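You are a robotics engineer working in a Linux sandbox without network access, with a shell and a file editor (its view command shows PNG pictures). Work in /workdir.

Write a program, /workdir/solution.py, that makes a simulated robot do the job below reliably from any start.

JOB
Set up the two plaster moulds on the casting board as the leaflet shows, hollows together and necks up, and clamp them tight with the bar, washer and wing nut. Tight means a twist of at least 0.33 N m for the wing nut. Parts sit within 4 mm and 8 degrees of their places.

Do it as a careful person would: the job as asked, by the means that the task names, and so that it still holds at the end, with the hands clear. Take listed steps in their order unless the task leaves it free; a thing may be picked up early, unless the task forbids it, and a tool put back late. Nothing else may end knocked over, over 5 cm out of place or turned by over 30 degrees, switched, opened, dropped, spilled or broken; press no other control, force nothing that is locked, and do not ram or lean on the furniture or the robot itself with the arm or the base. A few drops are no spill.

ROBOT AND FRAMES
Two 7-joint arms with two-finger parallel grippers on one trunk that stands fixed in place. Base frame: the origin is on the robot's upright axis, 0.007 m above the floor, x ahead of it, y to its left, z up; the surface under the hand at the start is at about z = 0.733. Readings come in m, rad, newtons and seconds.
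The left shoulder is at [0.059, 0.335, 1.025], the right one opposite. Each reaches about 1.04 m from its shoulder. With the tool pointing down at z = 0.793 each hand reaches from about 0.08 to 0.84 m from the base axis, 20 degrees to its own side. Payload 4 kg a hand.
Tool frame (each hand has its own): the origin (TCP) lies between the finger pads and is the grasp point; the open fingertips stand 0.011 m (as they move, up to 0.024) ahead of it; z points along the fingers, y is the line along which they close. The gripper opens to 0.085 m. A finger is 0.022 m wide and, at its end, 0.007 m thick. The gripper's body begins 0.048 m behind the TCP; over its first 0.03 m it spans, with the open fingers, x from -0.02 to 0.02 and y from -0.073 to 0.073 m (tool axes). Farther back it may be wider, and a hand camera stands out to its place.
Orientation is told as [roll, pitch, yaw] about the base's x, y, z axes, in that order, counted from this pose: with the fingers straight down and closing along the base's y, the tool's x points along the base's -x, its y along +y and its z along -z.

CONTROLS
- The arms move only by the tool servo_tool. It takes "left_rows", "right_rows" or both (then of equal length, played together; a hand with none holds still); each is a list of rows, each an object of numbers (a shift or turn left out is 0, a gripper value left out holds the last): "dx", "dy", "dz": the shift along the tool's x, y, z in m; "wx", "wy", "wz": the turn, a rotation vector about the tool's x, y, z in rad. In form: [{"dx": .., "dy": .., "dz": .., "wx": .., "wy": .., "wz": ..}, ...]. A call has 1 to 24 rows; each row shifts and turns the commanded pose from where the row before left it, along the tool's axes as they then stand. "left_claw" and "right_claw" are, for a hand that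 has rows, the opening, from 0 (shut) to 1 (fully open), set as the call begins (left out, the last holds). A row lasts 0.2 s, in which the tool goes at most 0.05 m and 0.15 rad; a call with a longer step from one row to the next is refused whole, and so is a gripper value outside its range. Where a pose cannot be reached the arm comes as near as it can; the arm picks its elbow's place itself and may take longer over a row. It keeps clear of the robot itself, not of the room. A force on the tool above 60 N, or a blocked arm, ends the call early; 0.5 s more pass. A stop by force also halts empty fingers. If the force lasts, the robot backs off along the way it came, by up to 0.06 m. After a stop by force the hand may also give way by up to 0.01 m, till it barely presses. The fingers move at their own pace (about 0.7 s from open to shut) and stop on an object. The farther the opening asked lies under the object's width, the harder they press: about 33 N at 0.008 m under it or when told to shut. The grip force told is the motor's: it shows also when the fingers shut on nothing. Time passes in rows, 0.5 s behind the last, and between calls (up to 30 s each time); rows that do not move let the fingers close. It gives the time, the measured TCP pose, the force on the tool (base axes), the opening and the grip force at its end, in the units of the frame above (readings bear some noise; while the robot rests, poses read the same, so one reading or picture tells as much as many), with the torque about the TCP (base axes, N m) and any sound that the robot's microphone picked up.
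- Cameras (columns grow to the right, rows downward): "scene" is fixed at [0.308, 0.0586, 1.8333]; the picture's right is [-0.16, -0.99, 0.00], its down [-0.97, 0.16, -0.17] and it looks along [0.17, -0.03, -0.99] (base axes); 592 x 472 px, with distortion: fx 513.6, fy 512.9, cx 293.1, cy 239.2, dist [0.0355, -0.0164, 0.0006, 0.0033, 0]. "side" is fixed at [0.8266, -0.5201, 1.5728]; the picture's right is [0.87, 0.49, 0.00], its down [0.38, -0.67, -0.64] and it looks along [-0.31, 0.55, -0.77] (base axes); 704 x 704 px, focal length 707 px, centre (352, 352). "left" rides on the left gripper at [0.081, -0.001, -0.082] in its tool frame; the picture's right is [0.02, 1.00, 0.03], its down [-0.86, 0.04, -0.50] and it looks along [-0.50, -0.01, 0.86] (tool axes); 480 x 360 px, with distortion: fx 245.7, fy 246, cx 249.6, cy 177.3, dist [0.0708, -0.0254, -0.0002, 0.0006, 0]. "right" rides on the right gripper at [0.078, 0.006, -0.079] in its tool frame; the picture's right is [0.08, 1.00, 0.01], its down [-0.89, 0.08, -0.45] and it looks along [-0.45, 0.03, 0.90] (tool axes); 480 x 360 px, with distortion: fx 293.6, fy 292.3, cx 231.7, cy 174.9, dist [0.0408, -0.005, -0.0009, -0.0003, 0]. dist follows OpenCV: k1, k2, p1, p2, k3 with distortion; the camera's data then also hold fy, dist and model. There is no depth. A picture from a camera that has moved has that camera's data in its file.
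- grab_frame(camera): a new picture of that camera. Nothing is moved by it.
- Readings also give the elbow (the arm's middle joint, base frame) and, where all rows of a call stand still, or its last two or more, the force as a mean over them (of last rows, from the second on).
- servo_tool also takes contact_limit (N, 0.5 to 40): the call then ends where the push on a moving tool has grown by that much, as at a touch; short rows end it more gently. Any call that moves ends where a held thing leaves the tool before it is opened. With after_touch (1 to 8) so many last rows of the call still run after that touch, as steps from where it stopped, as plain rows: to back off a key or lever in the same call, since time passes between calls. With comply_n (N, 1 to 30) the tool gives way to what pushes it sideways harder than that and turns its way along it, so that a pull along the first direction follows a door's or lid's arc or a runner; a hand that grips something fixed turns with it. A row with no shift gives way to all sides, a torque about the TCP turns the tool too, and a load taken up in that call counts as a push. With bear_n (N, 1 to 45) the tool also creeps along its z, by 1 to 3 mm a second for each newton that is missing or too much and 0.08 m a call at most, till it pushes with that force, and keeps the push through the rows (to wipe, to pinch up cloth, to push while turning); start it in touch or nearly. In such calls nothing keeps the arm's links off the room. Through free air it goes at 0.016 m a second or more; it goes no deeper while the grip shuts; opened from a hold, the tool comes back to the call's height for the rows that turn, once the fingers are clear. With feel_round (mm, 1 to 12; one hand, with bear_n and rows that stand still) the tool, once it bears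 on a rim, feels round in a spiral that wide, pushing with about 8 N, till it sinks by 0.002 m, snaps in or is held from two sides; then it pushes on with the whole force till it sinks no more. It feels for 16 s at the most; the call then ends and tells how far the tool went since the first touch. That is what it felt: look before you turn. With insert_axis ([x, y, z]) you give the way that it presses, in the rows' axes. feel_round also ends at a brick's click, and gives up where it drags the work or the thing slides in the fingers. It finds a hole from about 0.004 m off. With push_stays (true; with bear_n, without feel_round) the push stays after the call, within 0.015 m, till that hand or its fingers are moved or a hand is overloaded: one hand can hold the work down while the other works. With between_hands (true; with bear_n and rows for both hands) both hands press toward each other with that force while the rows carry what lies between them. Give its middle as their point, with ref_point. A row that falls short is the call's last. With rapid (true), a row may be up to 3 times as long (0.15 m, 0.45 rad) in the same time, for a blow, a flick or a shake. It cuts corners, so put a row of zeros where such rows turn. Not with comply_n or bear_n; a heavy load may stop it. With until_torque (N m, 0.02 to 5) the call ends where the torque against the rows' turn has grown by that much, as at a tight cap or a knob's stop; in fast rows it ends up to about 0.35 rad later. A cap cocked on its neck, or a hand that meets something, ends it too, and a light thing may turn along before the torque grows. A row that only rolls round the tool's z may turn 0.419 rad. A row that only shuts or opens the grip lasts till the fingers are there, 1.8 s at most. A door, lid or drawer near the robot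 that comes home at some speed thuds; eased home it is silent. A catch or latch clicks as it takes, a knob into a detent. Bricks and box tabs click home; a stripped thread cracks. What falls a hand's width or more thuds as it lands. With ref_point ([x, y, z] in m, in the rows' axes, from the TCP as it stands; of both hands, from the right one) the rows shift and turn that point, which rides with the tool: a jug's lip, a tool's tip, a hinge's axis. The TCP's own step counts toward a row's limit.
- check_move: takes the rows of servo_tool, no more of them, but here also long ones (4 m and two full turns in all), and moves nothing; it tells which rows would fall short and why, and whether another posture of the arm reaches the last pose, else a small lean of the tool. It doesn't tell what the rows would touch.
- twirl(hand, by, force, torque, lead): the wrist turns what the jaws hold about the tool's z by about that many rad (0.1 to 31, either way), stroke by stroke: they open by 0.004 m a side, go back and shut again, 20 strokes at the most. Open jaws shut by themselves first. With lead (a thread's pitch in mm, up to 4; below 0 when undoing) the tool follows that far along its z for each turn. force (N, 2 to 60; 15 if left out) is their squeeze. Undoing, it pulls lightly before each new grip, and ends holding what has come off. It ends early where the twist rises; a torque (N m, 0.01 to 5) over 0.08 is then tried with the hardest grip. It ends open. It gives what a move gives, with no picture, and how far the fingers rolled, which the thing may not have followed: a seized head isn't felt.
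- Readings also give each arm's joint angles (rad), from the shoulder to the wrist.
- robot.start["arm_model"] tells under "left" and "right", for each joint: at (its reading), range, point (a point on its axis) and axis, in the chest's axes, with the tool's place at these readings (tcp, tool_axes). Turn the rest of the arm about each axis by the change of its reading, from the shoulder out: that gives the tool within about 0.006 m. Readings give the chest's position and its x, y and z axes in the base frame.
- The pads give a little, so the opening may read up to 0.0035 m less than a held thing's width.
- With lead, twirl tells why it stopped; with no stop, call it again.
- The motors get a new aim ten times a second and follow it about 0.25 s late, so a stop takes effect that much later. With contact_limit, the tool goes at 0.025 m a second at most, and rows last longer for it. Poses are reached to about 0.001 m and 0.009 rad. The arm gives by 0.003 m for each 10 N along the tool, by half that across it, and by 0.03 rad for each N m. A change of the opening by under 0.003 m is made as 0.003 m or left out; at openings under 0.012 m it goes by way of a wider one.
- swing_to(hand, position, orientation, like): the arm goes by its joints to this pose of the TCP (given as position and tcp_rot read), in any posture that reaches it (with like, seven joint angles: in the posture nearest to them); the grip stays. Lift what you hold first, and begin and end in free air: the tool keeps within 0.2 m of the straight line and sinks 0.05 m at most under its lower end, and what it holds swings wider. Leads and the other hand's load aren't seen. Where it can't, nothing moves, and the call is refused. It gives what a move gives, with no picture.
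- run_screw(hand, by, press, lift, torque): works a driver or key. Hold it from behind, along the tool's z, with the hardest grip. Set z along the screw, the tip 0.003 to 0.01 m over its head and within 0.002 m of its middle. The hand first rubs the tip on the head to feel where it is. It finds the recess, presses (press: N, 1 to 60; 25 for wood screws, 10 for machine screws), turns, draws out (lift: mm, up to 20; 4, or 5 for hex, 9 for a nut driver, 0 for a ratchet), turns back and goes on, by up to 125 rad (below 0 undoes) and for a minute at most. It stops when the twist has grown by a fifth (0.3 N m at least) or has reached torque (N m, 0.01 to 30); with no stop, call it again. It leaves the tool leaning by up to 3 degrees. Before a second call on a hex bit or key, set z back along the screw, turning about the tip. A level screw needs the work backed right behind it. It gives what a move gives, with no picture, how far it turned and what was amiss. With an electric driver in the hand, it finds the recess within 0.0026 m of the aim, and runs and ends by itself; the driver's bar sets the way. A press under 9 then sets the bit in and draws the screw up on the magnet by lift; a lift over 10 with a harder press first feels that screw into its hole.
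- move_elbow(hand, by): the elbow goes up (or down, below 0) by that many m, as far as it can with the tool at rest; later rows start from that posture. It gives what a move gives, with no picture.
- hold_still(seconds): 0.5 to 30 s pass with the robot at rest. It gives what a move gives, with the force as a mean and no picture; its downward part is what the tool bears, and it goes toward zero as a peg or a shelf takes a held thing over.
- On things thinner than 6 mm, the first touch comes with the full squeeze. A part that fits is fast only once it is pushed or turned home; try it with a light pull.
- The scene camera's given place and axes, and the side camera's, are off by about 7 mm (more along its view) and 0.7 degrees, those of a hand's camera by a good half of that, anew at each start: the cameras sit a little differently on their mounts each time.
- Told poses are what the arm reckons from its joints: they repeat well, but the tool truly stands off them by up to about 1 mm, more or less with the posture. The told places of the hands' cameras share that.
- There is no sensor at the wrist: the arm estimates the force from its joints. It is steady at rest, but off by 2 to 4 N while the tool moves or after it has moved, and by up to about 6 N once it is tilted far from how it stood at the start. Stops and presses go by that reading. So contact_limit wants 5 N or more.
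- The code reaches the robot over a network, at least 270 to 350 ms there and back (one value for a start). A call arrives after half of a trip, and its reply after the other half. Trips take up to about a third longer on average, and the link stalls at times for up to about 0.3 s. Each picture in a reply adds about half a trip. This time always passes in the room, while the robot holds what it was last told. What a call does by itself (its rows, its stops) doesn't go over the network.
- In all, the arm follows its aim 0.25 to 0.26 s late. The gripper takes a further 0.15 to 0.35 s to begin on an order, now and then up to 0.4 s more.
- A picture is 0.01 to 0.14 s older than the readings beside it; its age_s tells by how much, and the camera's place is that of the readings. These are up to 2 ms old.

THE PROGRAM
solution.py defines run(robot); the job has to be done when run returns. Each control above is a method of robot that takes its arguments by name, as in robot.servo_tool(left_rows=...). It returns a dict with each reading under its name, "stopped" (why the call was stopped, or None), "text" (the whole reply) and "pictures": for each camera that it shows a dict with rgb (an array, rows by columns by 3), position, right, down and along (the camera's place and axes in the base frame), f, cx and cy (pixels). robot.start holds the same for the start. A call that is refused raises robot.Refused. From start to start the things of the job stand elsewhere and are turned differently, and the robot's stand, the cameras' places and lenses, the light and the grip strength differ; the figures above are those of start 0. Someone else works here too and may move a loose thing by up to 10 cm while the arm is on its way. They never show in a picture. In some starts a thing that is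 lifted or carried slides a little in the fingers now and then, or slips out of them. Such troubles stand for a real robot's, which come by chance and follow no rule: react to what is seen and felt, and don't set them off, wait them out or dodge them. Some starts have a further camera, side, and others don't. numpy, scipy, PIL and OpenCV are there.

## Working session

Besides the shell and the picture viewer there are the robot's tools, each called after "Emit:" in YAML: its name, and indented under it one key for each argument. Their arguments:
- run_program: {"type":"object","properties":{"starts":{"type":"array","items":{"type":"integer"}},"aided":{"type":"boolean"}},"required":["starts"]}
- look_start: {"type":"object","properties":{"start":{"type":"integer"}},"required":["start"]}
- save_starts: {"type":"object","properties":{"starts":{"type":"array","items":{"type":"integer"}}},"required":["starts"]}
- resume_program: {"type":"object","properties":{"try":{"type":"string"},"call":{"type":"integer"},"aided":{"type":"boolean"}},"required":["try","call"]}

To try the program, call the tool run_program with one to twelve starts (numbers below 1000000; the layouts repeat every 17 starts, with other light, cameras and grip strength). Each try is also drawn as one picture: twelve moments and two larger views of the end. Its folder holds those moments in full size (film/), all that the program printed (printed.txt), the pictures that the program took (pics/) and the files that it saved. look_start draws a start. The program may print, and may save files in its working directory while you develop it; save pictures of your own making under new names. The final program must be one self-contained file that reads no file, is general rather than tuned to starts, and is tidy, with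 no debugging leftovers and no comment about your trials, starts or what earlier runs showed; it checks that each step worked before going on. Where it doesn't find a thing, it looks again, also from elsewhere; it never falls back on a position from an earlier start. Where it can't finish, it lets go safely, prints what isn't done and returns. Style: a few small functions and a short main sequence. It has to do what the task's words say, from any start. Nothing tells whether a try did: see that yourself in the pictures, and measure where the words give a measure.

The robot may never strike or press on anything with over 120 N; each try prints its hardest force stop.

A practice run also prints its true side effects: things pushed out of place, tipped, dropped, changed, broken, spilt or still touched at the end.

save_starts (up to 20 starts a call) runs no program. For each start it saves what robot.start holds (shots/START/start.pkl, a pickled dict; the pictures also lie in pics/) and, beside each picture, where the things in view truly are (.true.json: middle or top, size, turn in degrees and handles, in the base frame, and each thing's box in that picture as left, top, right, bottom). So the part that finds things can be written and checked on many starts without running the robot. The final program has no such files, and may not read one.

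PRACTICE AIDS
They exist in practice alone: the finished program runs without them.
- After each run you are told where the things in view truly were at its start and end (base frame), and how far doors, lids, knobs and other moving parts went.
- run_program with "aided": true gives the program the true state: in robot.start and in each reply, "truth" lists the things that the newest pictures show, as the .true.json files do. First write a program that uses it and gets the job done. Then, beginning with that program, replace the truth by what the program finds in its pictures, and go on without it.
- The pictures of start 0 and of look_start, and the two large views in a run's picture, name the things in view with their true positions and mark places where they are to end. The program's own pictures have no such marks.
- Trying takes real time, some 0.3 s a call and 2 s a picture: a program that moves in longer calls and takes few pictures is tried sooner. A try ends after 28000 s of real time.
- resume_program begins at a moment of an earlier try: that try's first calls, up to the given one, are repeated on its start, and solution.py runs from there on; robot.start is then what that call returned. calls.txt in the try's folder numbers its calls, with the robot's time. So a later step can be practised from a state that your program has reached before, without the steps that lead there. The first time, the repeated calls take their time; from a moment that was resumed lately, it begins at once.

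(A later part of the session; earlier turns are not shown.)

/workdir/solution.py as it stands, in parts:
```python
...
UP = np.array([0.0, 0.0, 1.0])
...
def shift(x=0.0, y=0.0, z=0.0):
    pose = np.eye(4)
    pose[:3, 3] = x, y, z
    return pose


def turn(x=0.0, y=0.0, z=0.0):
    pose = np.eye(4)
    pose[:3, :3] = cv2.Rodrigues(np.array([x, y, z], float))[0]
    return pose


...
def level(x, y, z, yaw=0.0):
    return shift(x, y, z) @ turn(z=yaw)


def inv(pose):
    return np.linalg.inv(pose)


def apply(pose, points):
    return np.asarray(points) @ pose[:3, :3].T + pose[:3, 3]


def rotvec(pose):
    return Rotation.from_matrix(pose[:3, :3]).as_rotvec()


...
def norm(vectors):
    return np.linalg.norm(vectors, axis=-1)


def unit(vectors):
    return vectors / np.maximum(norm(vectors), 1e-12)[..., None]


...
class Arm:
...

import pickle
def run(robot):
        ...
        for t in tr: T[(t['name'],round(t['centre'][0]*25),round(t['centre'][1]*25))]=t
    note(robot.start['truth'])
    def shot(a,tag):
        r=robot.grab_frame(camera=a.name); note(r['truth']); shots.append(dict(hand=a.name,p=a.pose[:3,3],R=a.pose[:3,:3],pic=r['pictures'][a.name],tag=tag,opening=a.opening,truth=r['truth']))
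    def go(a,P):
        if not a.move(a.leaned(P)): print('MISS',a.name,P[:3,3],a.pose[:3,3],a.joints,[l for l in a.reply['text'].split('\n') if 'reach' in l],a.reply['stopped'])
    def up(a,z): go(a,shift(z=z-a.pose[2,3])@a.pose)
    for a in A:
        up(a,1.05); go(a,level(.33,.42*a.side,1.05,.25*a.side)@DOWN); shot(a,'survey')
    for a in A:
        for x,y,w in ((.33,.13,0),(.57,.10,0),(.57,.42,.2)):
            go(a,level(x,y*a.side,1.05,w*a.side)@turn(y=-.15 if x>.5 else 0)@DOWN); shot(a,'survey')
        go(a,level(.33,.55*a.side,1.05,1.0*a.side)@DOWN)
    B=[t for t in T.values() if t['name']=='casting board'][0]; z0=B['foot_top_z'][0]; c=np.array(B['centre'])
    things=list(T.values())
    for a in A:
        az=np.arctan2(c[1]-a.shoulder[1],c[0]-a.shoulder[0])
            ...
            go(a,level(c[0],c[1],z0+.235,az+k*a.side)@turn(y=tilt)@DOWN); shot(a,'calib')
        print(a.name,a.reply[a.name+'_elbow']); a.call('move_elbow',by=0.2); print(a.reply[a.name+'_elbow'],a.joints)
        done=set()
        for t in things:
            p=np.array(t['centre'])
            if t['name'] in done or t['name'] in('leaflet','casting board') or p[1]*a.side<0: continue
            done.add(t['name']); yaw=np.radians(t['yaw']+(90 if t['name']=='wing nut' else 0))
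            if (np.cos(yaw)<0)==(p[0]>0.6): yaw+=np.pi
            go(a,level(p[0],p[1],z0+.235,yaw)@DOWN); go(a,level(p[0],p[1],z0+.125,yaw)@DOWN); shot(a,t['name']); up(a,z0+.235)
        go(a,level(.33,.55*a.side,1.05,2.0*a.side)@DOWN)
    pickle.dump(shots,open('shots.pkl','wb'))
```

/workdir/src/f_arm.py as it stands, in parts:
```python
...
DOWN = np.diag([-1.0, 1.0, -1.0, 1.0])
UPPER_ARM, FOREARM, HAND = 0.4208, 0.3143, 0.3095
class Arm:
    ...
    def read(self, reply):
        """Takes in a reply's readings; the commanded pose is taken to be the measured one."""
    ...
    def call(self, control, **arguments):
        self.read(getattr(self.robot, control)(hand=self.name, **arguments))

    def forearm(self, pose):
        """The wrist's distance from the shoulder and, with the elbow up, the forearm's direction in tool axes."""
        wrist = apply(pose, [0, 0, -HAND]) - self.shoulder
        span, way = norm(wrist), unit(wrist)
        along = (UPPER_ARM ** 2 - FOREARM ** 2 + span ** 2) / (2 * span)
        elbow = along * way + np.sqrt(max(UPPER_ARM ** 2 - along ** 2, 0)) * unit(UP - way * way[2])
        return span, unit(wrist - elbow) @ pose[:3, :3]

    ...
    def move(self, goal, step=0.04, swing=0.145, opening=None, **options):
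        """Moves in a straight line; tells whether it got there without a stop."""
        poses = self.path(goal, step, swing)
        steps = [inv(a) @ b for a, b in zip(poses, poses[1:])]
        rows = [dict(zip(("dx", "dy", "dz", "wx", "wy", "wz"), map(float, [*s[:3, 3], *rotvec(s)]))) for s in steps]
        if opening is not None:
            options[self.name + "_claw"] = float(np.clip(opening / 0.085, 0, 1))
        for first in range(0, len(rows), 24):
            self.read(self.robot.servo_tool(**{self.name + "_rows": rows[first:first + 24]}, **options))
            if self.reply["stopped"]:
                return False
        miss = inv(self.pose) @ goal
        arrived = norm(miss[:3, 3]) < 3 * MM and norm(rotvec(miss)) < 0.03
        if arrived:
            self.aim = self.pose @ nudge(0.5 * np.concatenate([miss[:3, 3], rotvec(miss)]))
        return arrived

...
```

```bash
cd /workdir; python3 - <<'E'
s=open('src/f_arm.py').read()
a=s.index('    def forearm('); b=s.index('        if opening is not None')
s=s[:a]+'''    def posture(self, pose):
        """Rough joint angles for the pose, with the elbow up."""
        wrist = apply(pose, [0, 0, -HAND]) - self.shoulder
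        span, way = min(norm(wrist), UPPER_ARM + FOREARM - 1e-6), unit(wrist)
        along = (UPPER_ARM ** 2 - FOREARM ** 2 + span ** 2) / (2 * span)
        upper = along * way + np.sqrt(max(UPPER_ARM ** 2 - along ** 2, 0)) * unit(UP - way * way[2])
        fore, upper = unit(span * way - upper), unit(upper)
        x, y, z = fore @ pose[:3, :3]
        return [-self.side * np.arctan2(way[1], way[0]), np.arctan2(upper[:2] @ unit(way[:2]), upper[2]), 0.0,
                np.arccos(upper @ fore), 0.0, np.arccos(z), -self.side * np.arctan2(y, x)]

    def reaches(self, pose):
        joints = self.posture(pose)
        return 0.48 < joints[3] < 2.45 and 0.2 < joints[5] < 1.9

    def leaned(self, pose):
        """The pose, tilted about the TCP as little as brings it within reach."""
        axis = unit(np.cross(UP, pose[:3, 3] - self.shoulder)) @ pose[:3, :3]
        tilted = (pose @ turn(*(axis * angle)) for angle in sorted(np.linspace(-0.7, 0.7, 57), key=abs))
        return next((other for other in tilted if self.reaches(other)), pose)

    def swing(self, goal):
        """Goes to the goal by the joints, ending with the elbow up."""
        angles = Rotation.from_matrix((goal @ DOWN)[:3, :3]).as_euler("xyz")
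        self.call("swing_to", position=goal[:3, 3].tolist(), orientation=angles.tolist(),
                  like=np.clip(self.posture(goal), -3, 3).tolist())

    def move(self, goal, step=0.04, swing=0.145, opening=None, **options):
        """Moves in a straight line; tells whether it got there without a stop."""
        way, spin = goal[:3, 3] - self.aim[:3, 3], rotvec(inv(self.aim) @ goal)
        count = int(max(norm(way) / step, norm(spin) / swing)) + 1
        poses = [shift(*(way * t)) @ self.aim @ turn(*(spin * t)) for t in np.linspace(0, 1, count + 1)]
        steps = [inv(a) @ b for a, b in zip(poses, poses[1:])]
        rows = [dict(zip(("dx", "dy", "dz", "wx", "wy", "wz"), map(float, [*s[:3, 3], *rotvec(s)]))) for s in steps]
'''+s[b:]
open('src/f_arm.py','w').write(s)
t=open('solution.py').read(); t=t[t.index('import pickle'):]
t=t.replace("    def up(a,z): go(","""    def sw(a,P):
        t0=a.reply['t']; q0=np.array(a.joints)
        try: a.swing(a.leaned(P))
        except robot.Refused as e: print('REFUSED',a.name,P[:3,3],e)
        d=np.array(a.joints)-a.posture(a.leaned(P))
        log.write(f"{a.name} {P[:3,3]} dt {a.reply['t']-t0:.1f} dq {abs(q0-a.joints).max():.2f} err {(a.pose-P)[:3,3]*1000} {d} {a.reply['stopped']}\\n")
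    log=open('log.txt','w')
    def up(a,z): go(""")
t=t.replace("go(a,level(","sw(a,level(").replace("sw(a,level(p[0],p[1],z0+.125","go(a,level(p[0],p[1],z0+.125")
open('dev/collect.py','w').write(t)
E
cat src/*.py dev/collect.py > solution.py
```

```text
(no output)
```

Emit:
run_program:
  starts: [8,9,11,16,23,31]
  aided: true

```text
start 8: the program ran to its end; ended at 246 s after 72 calls; force stops 0; side effects: none; picture: runs/007_start8/film.png
truly, at the start (base frame, m): casting board middle [0.543, 0.103, 0.828], turned -104.0 degrees; mould foot middle [0.607, 0.263, 0.758], turned -32.0 degrees; mould collar middle [0.649, -0.112, 0.762], turned 172.0 degrees; mould half middle [0.691, 0.24, 0.786], turned -149.0 degrees; mould half middle [0.502, 0.391, 0.786], turned -159.0 degrees; mould foot middle [0.673, -0.279, 0.758], turned 138.0 degrees; mould collar middle [0.469, 0.275, 0.762], turned -126.0 degrees; mould half middle [0.716, 0.141, 0.786], turned 3.0 degrees; mould half middle [0.525, -0.093, 0.786], turned -63.0 degrees; clamp bar middle [0.427, -0.047, 0.753], turned -66.0 degrees; thrust washer middle [0.397, 0.164, 0.75], turned -3.0 degrees; wing nut middle [0.527, -0.241, 0.752], turned -19.0 degrees
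truly, at the end (base frame, m): casting board middle [0.543, 0.103, 0.828], turned -104.0 degrees; mould foot middle [0.607, 0.263, 0.758], turned -32.0 degrees; mould collar middle [0.649, -0.112, 0.762], turned 172.0 degrees; mould half middle [0.691, 0.24, 0.786], turned -149.0 degrees; mould half middle [0.502, 0.391, 0.786], turned -159.0 degrees; mould foot middle [0.673, -0.279, 0.758], turned 138.0 degrees; mould collar middle [0.469, 0.275, 0.762], turned -126.0 degrees; mould half middle [0.716, 0.141, 0.786], turned 3.0 degrees; mould half middle [0.525, -0.093, 0.786], turned -63.0 degrees; clamp bar middle [0.427, -0.047, 0.753], turned -66.0 degrees; thrust washer middle [0.397, 0.164, 0.75], turned -3.0 degrees; wing nut middle [0.527, -0.241, 0.752], turned -19.0 degrees
left [0.2791, 0.1919, 1.3561]
[0.2792, 0.1921, 1.3571] [0.583, 0.66, 0.099, 1.145, 0.112, 1.445, -2.143]
right [0.294, -0.08, 1.2701]
[0.2931, -0.0802, 1.27] [0.836, 0.948, 0.098, 0.571, 0.094, 1.651, -2.096]

start 9: the program ran to its end; ended at 242 s after 68 calls; force stops 0; side effects: none; picture: runs/007_start9/film.png
truly, at the start (base frame, m): casting board middle [0.481, 0.02, 0.833], turned -120.0 degrees; mould foot middle [0.409, -0.252, 0.757], turned -97.0 degrees; mould collar middle [0.625, 0.23, 0.762], turned -2.0 degrees; mould half middle [0.521, 0.251, 0.787], turned -77.0 degrees; mould half middle [0.559, 0.406, 0.787], turned 147.0 degrees; mould foot middle [0.643, 0.007, 0.757], turned 25.0 degrees; mould collar middle [0.329, 0.27, 0.762], turned 92.0 degrees; mould half middle [0.646, -0.231, 0.787], turned -43.0 degrees; mould half middle [0.547, -0.174, 0.787], turned -134.0 degrees; clamp bar middle [0.311, -0.08, 0.751], turned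 -98.0 degrees; thrust washer middle [0.296, 0.137, 0.749], turned -129.0 degrees; wing nut middle [0.642, 0.108, 0.751], turned 125.0 degrees; leaflet middle [0.814, 0.026, 0.877], turned -89.0 degrees
truly, at the end (base frame, m): casting board middle [0.481, 0.02, 0.833], turned -120.0 degrees; mould foot middle [0.409, -0.252, 0.757], turned -97.0 degrees; mould collar middle [0.625, 0.23, 0.762], turned -2.0 degrees; mould half middle [0.521, 0.251, 0.787], turned -77.0 degrees; mould half middle [0.559, 0.406, 0.787], turned 147.0 degrees; mould foot middle [0.643, 0.007, 0.757], turned 25.0 degrees; mould collar middle [0.329, 0.27, 0.762], turned 92.0 degrees; mould half middle [0.646, -0.231, 0.787], turned -43.0 degrees; mould half middle [0.547, -0.174, 0.787], turned -134.0 degrees; clamp bar middle [0.311, -0.08, 0.751], turned -98.0 degrees; thrust washer middle [0.296, 0.137, 0.749], turned -129.0 degrees; wing nut middle [0.642, 0.108, 0.751], turned 125.0 degrees; number twelve tile middle [0.417, -0.873, 0.772], turned -86.0 degrees
left [0.244, 0.1601, 1.363]
[0.244, 0.1601, 1.363] [0.768, 0.635, 0.066, 1.196, 0.134, 1.421, -2.161]
right [0.249, -0.1361, 1.3473]
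[0.249, -0.1361, 1.3473] [0.82, 0.698, 0.072, 1.08, 0.124, 1.471, -2.138]

start 11: the program ran to its end; ended at 242 s after 72 calls; force stops 0; side effects: none; picture: runs/007_start11/film.png
truly, at the start (base frame, m): casting board middle [0.477, -0.018, 0.833], turned -81.0 degrees; mould foot middle [0.605, 0.084, 0.757], turned 56.0 degrees; mould collar middle [0.352, 0.242, 0.762], turned -52.0 degrees; mould half middle [0.46, 0.386, 0.787], turned 34.0 degrees; mould half middle [0.493, 0.264, 0.787], turned 78.0 degrees; mould foot middle [0.276, -0.343, 0.757], turned -110.0 degrees; mould collar middle [0.45, -0.364, 0.762], turned 57.0 degrees; mould half middle [0.432, -0.22, 0.787], turned -75.0 degrees; mould half middle [0.58, -0.323, 0.787], turned -68.0 degrees; clamp bar middle [0.333, -0.064, 0.751], turned 89.0 degrees; thrust washer middle [0.428, 0.157, 0.749], turned 89.0 degrees; wing nut middle [0.264, 0.031, 0.751], turned -86.0 degrees; leaflet middle [0.784, 0.012, 0.877], turned -91.0 degrees
truly, at the end (base frame, m): casting board middle [0.477, -0.018, 0.833], turned -81.0 degrees; mould foot middle [0.605, 0.084, 0.757], turned 56.0 degrees; mould collar middle [0.352, 0.242, 0.762], turned -52.0 degrees; mould half middle [0.46, 0.386, 0.787], turned 34.0 degrees; mould half middle [0.493, 0.264, 0.787], turned 78.0 degrees; mould foot middle [0.276, -0.343, 0.757], turned -110.0 degrees; mould collar middle [0.45, -0.364, 0.762], turned 57.0 degrees; mould half middle [0.432, -0.22, 0.787], turned -75.0 degrees; mould half middle [0.58, -0.323, 0.787], turned -68.0 degrees; clamp bar middle [0.333, -0.064, 0.751], turned 89.0 degrees; thrust washer middle [0.428, 0.157, 0.749], turned 89.0 degrees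; wing nut middle [0.264, 0.031, 0.751], turned -86.0 degrees
left [0.2429, 0.1361, 1.35]
[0.2429, 0.1361, 1.35] [0.836, 0.686, 0.101, 1.103, 0.106, 1.459, -2.122]
right [0.24, -0.1581, 1.3638]
[0.24, -0.1581, 1.3638] [0.784, 0.634, 0.089, 1.199, 0.117, 1.421, -2.138]

start 16: the program ran to its end; ended at 207 s after 64 calls; force stops 0; side effects: none; picture: runs/007_start16/film.png
truly, at the start (base frame, m): casting board middle [0.548, 0.09, 0.824], turned -101.0 degrees; mould foot middle [0.487, -0.395, 0.746], turned -45.0 degrees; mould collar middle [0.59, 0.412, 0.751], turned -179.0 degrees; mould half middle [0.675, 0.351, 0.777], turned -58.0 degrees; mould half middle [0.562, 0.286, 0.777], turned -124.0 degrees; mould foot middle [0.482, -0.098, 0.746], turned 173.0 degrees; mould collar middle [0.456, 0.298, 0.751], turned 128.0 degrees; mould half middle [0.384, -0.159, 0.777], turned -171.0 degrees; mould half middle [0.612, -0.375, 0.777], turned 12.0 degrees; clamp bar middle [0.401, 0.117, 0.74], turned -82.0 degrees; thrust washer middle [0.613, -0.232, 0.737], turned -80.0 degrees; wing nut middle [0.335, -0.263, 0.74], turned -117.0 degrees; leaflet middle [0.792, 0.077, 0.865], turned -100.0 degrees
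truly, at the end (base frame, m): casting board middle [0.548, 0.09, 0.824], turned -101.0 degrees; mould foot middle [0.487, -0.395, 0.746], turned -45.0 degrees; mould collar middle [0.59, 0.412, 0.751], turned -179.0 degrees; mould half middle [0.675, 0.351, 0.777], turned -58.0 degrees; mould half middle [0.562, 0.286, 0.777], turned -124.0 degrees; mould foot middle [0.482, -0.098, 0.746], turned 173.0 degrees; mould collar middle [0.456, 0.298, 0.751], turned 128.0 degrees; mould half middle [0.384, -0.159, 0.777], turned -171.0 degrees; mould half middle [0.612, -0.375, 0.777], turned 12.0 degrees; clamp bar middle [0.401, 0.117, 0.74], turned -82.0 degrees; thrust washer middle [0.613, -0.232, 0.737], turned -80.0 degrees; wing nut middle [0.335, -0.263, 0.74], turned -117.0 degrees; number twelve tile middle [0.35, -0.856, 0.761], turned -92.0 degrees
left [0.2853, 0.1831, 1.349]
[0.2853, 0.1831, 1.349] [0.597, 0.691, 0.098, 1.129, 0.11, 1.424, -2.133]
right [0.3041, -0.0749, 1.2541]
[0.3041, -0.0749, 1.2541] [0.822, 0.993, 0.136, 0.522, 0.061, 1.705, -2.079]

start 23: the program ran to its end; ended at 241 s after 72 calls; force stops 0; side effects: none; picture: runs/007_start23/film.png
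truly, at the start (base frame, m): casting board middle [0.556, -0.106, 0.824], turned -86.0 degrees; mould foot middle [0.379, 0.123, 0.752], turned 93.0 degrees; mould collar middle [0.664, 0.273, 0.756], turned 171.0 degrees; mould half middle [0.718, -0.011, 0.781], turned -67.0 degrees; mould half middle [0.594, 0.163, 0.781], turned -39.0 degrees; mould foot middle [0.722, -0.164, 0.752], turned 89.0 degrees; mould collar middle [0.356, -0.312, 0.756], turned -138.0 degrees; mould half middle [0.566, -0.452, 0.781], turned 172.0 degrees; mould half middle [0.436, -0.353, 0.781], turned 118.0 degrees; clamp bar middle [0.376, -0.074, 0.746], turned -109.0 degrees; thrust washer middle [0.456, 0.033, 0.744], turned -157.0 degrees; wing nut middle [0.45, -0.085, 0.746], turned -92.0 degrees
truly, at the end (base frame, m): casting board middle [0.556, -0.106, 0.824], turned -86.0 degrees; mould foot middle [0.379, 0.123, 0.752], turned 93.0 degrees; mould collar middle [0.664, 0.273, 0.756], turned 171.0 degrees; mould half middle [0.718, -0.011, 0.781], turned -67.0 degrees; mould half middle [0.594, 0.163, 0.781], turned -39.0 degrees; mould foot middle [0.722, -0.164, 0.752], turned 89.0 degrees; mould collar middle [0.356, -0.312, 0.756], turned -138.0 degrees; mould half middle [0.566, -0.452, 0.781], turned 172.0 degrees; mould half middle [0.436, -0.353, 0.781], turned 118.0 degrees; clamp bar middle [0.376, -0.074, 0.746], turned -109.0 degrees; thrust washer middle [0.456, 0.033, 0.744], turned -157.0 degrees; wing nut middle [0.45, -0.085, 0.746], turned -92.0 degrees
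left [0.2979, 0.0771, 1.2619]
[0.2979, 0.0771, 1.2619] [0.833, 0.97, 0.129, 0.545, 0.068, 1.634, -2.087]
right [0.29, -0.191, 1.3489]
[0.29, -0.191, 1.3489] [0.562, 0.691, 0.094, 1.107, 0.11, 1.45, -2.129]

start 31: the program ran to its end; ended at 225 s after 64 calls; force stops 0; side effects: none; picture: runs/007_start31/film.png
truly, at the start (base frame, m): casting board middle [0.596, 0.059, 0.837], turned 104.0 degrees; mould foot middle [0.447, 0.191, 0.758], turned -144.0 degrees; mould collar middle [0.39, -0.202, 0.762], turned -70.0 degrees; mould half middle [0.734, 0.09, 0.789], turned -4.0 degrees; mould half middle [0.536, 0.307, 0.789], turned -92.0 degrees; mould foot middle [0.727, 0.285, 0.758], turned 168.0 degrees; mould collar middle [0.435, -0.426, 0.762], turned -152.0 degrees; mould half middle [0.518, -0.251, 0.789], turned -9.0 degrees; mould half middle [0.641, -0.306, 0.789], turned -164.0 degrees; clamp bar middle [0.392, 0.015, 0.751], turned -88.0 degrees; thrust washer middle [0.615, -0.112, 0.749], turned 166.0 degrees; wing nut middle [0.716, -0.192, 0.751], turned 171.0 degrees
truly, at the end (base frame, m): casting board middle [0.596, 0.059, 0.837], turned 104.0 degrees; mould foot middle [0.447, 0.191, 0.758], turned -144.0 degrees; mould collar middle [0.39, -0.202, 0.762], turned -70.0 degrees; mould half middle [0.734, 0.09, 0.789], turned -4.0 degrees; mould half middle [0.536, 0.307, 0.789], turned -92.0 degrees; mould foot middle [0.727, 0.285, 0.758], turned 168.0 degrees; mould collar middle [0.435, -0.426, 0.762], turned -152.0 degrees; mould half middle [0.518, -0.251, 0.789], turned -9.0 degrees; mould half middle [0.641, -0.306, 0.789], turned -164.0 degrees; clamp bar middle [0.392, 0.015, 0.751],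 turned -88.0 degrees; thrust washer middle [0.615, -0.112, 0.749], turned 166.0 degrees; wing nut middle [0.716, -0.192, 0.751], turned 171.0 degrees
left [0.3281, 0.1572, 1.2992]
[0.3281, 0.1572, 1.2992] [0.592, 0.859, 0.106, 0.768, 0.094, 1.623, -2.098]
right [0.316, -0.1039, 1.271]
[0.316, -0.1039, 1.271] [0.74, 0.946, 0.122, 0.585, 0.075, 1.595, -2.098]
```

```bash
cd /workdir; head -24 runs/007_start8/log.txt
```

```text
left [0.33 0.42 1.05] dt 16.2 dq 5.32 err [ 0.1 -0.3  0. ] [ 0.038  0.004  0.024 -0.004  0.    -0.002 -0.014] None
right [ 0.33 -0.42  1.05] dt 16.8 dq 5.52 err [ 0.3  0.2 -0.6] [ 0.066  0.006  0.086 -0.005  0.    -0.002  0.024] None
left [0.33 0.13 1.05] dt 35.6 dq 5.56 err [0.6 0.4 0.3] [-0.131  0.017 -0.136 -0.02   0.01   0.003 -0.011] None
left [0.57 0.1  1.05] dt 2.9 dq 0.58 err [ 0.2  0.7 -0.8] [-0.001  0.014  0.005 -0.02   0.061  0.006  0.008] None
left [0.57 0.42 1.05] dt 3.3 dq 0.74 err [0.1 0.6 0.4] [-0.1    0.017 -0.157 -0.02   0.07   0.009 -0.057] None
left [0.33 0.55 1.05] dt 3.1 dq 0.39 err [ 0.4 -0.6  0. ] [ 0.083 -0.003  0.08   0.002 -0.01  -0.002 -0.001] None
right [ 0.33 -0.13  1.05] dt 43.7 dq 5.56 err [ 0.1 -0.6 -0.1] [-0.093 -0.001 -0.079  0.     0.007  0.002  0.01 ] None
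right [ 0.57 -0.1   1.05] dt 2.9 dq 0.59 err [ 0.6  0.1 -0.4] [-0.005 -0.001  0.016 -0.     0.058 -0.     0.023] None
right [ 0.57 -0.42  1.05] dt 3.3 dq 0.75 err [-0.1 -0.6 -0.3] [-0.119  0.017 -0.164 -0.017  0.079  0.009 -0.042] None
right [ 0.33 -0.55  1.05] dt 2.5 dq 0.38 err [-0.6 -0.2  0.3] [ 0.051  0.011  0.075 -0.014 -0.012  0.007  0.023] None
left [0.543 0.103 0.981] dt 29.9 dq 0.90 err [-0.1  1.1  0.2] [-0.058  0.017 -0.112 -0.026 -0.106  0.005 -0.044] None
left [0.543 0.103 0.981] dt 7.5 dq 2.12 err [-0.1  0.9  0.2] [ 0.001  0.014  0.007 -0.026 -0.007  0.015  0.01 ] None
left [0.543 0.103 0.981] dt 7.6 dq 2.15 err [-0.1  0.4 -0.7] [ 0.049  0.011  0.099 -0.018  0.11   0.002  0.044] None
left [0.607 0.263 0.981] dt 3.3 dq 0.55 err [-0.3  0.4  0.3] [ 0.029  0.012  0.045 -0.021 -0.026  0.014  0.012] None
left [0.691 0.24  0.981] dt 15.8 dq 5.12 err [ 0.   0.5 -0.1] [-0.02   0.019 -0.065 -0.033  0.047  0.018 -0.021] None
left [0.469 0.275 0.981] dt 11.1 dq 3.51 err [ 0.1 -0.1  0.1] [ 0.013  0.011  0.01  -0.016 -0.002  0.007 -0.001] None
left [0.397 0.164 0.981] dt 3.6 dq 0.66 err [0.4 0.5 0. ] [-0.021  0.011 -0.028 -0.016  0.01   0.003 -0.008] None
left [0.33 0.55 1.05] dt 7.4 dq 2.24 err [ 0.2  0.4 -0.2] [ 0.079 -0.001  0.073 -0.    -0.005 -0.002 -0.007] None
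right [0.543 0.103 0.981] dt 80.0 dq 1.24 err [-0.6  0.2  0. ] [-0.039 -0.007 -0.119  0.019 -0.077 -0.017 -0.027] None
right [0.543 0.103 0.981] dt 7.4 dq 2.07 err [ 0.1  0.1 -0.1] [-0.001 -0.004  0.033  0.009 -0.026  0.     0.023] None
right [0.543 0.103 0.981] dt 7.4 dq 2.12 err [ 0.  -0.1 -0.1] [ 0.015 -0.014  0.098  0.027  0.094 -0.017  0.037] None
right [ 0.649 -0.112  0.981] dt 14.6 dq 4.73 err [ 0.3  0.  -0.5] [-0.023  0.002 -0.035 -0.003  0.028 -0.    -0.004] None
right [ 0.673 -0.279  0.981] dt 1.8 dq 0.30 err [-0.1 -0.2  0. ] [-0.009  0.002  0.01  -0.002 -0.01  -0.001  0.017] None
right [ 0.525 -0.093  0.981] dt 12.1 dq 3.88 err [ 0.5 -0.3  0.2] [ 0.001 -0.003  0.021  0.002 -0.009 -0.002  0.024] None
```

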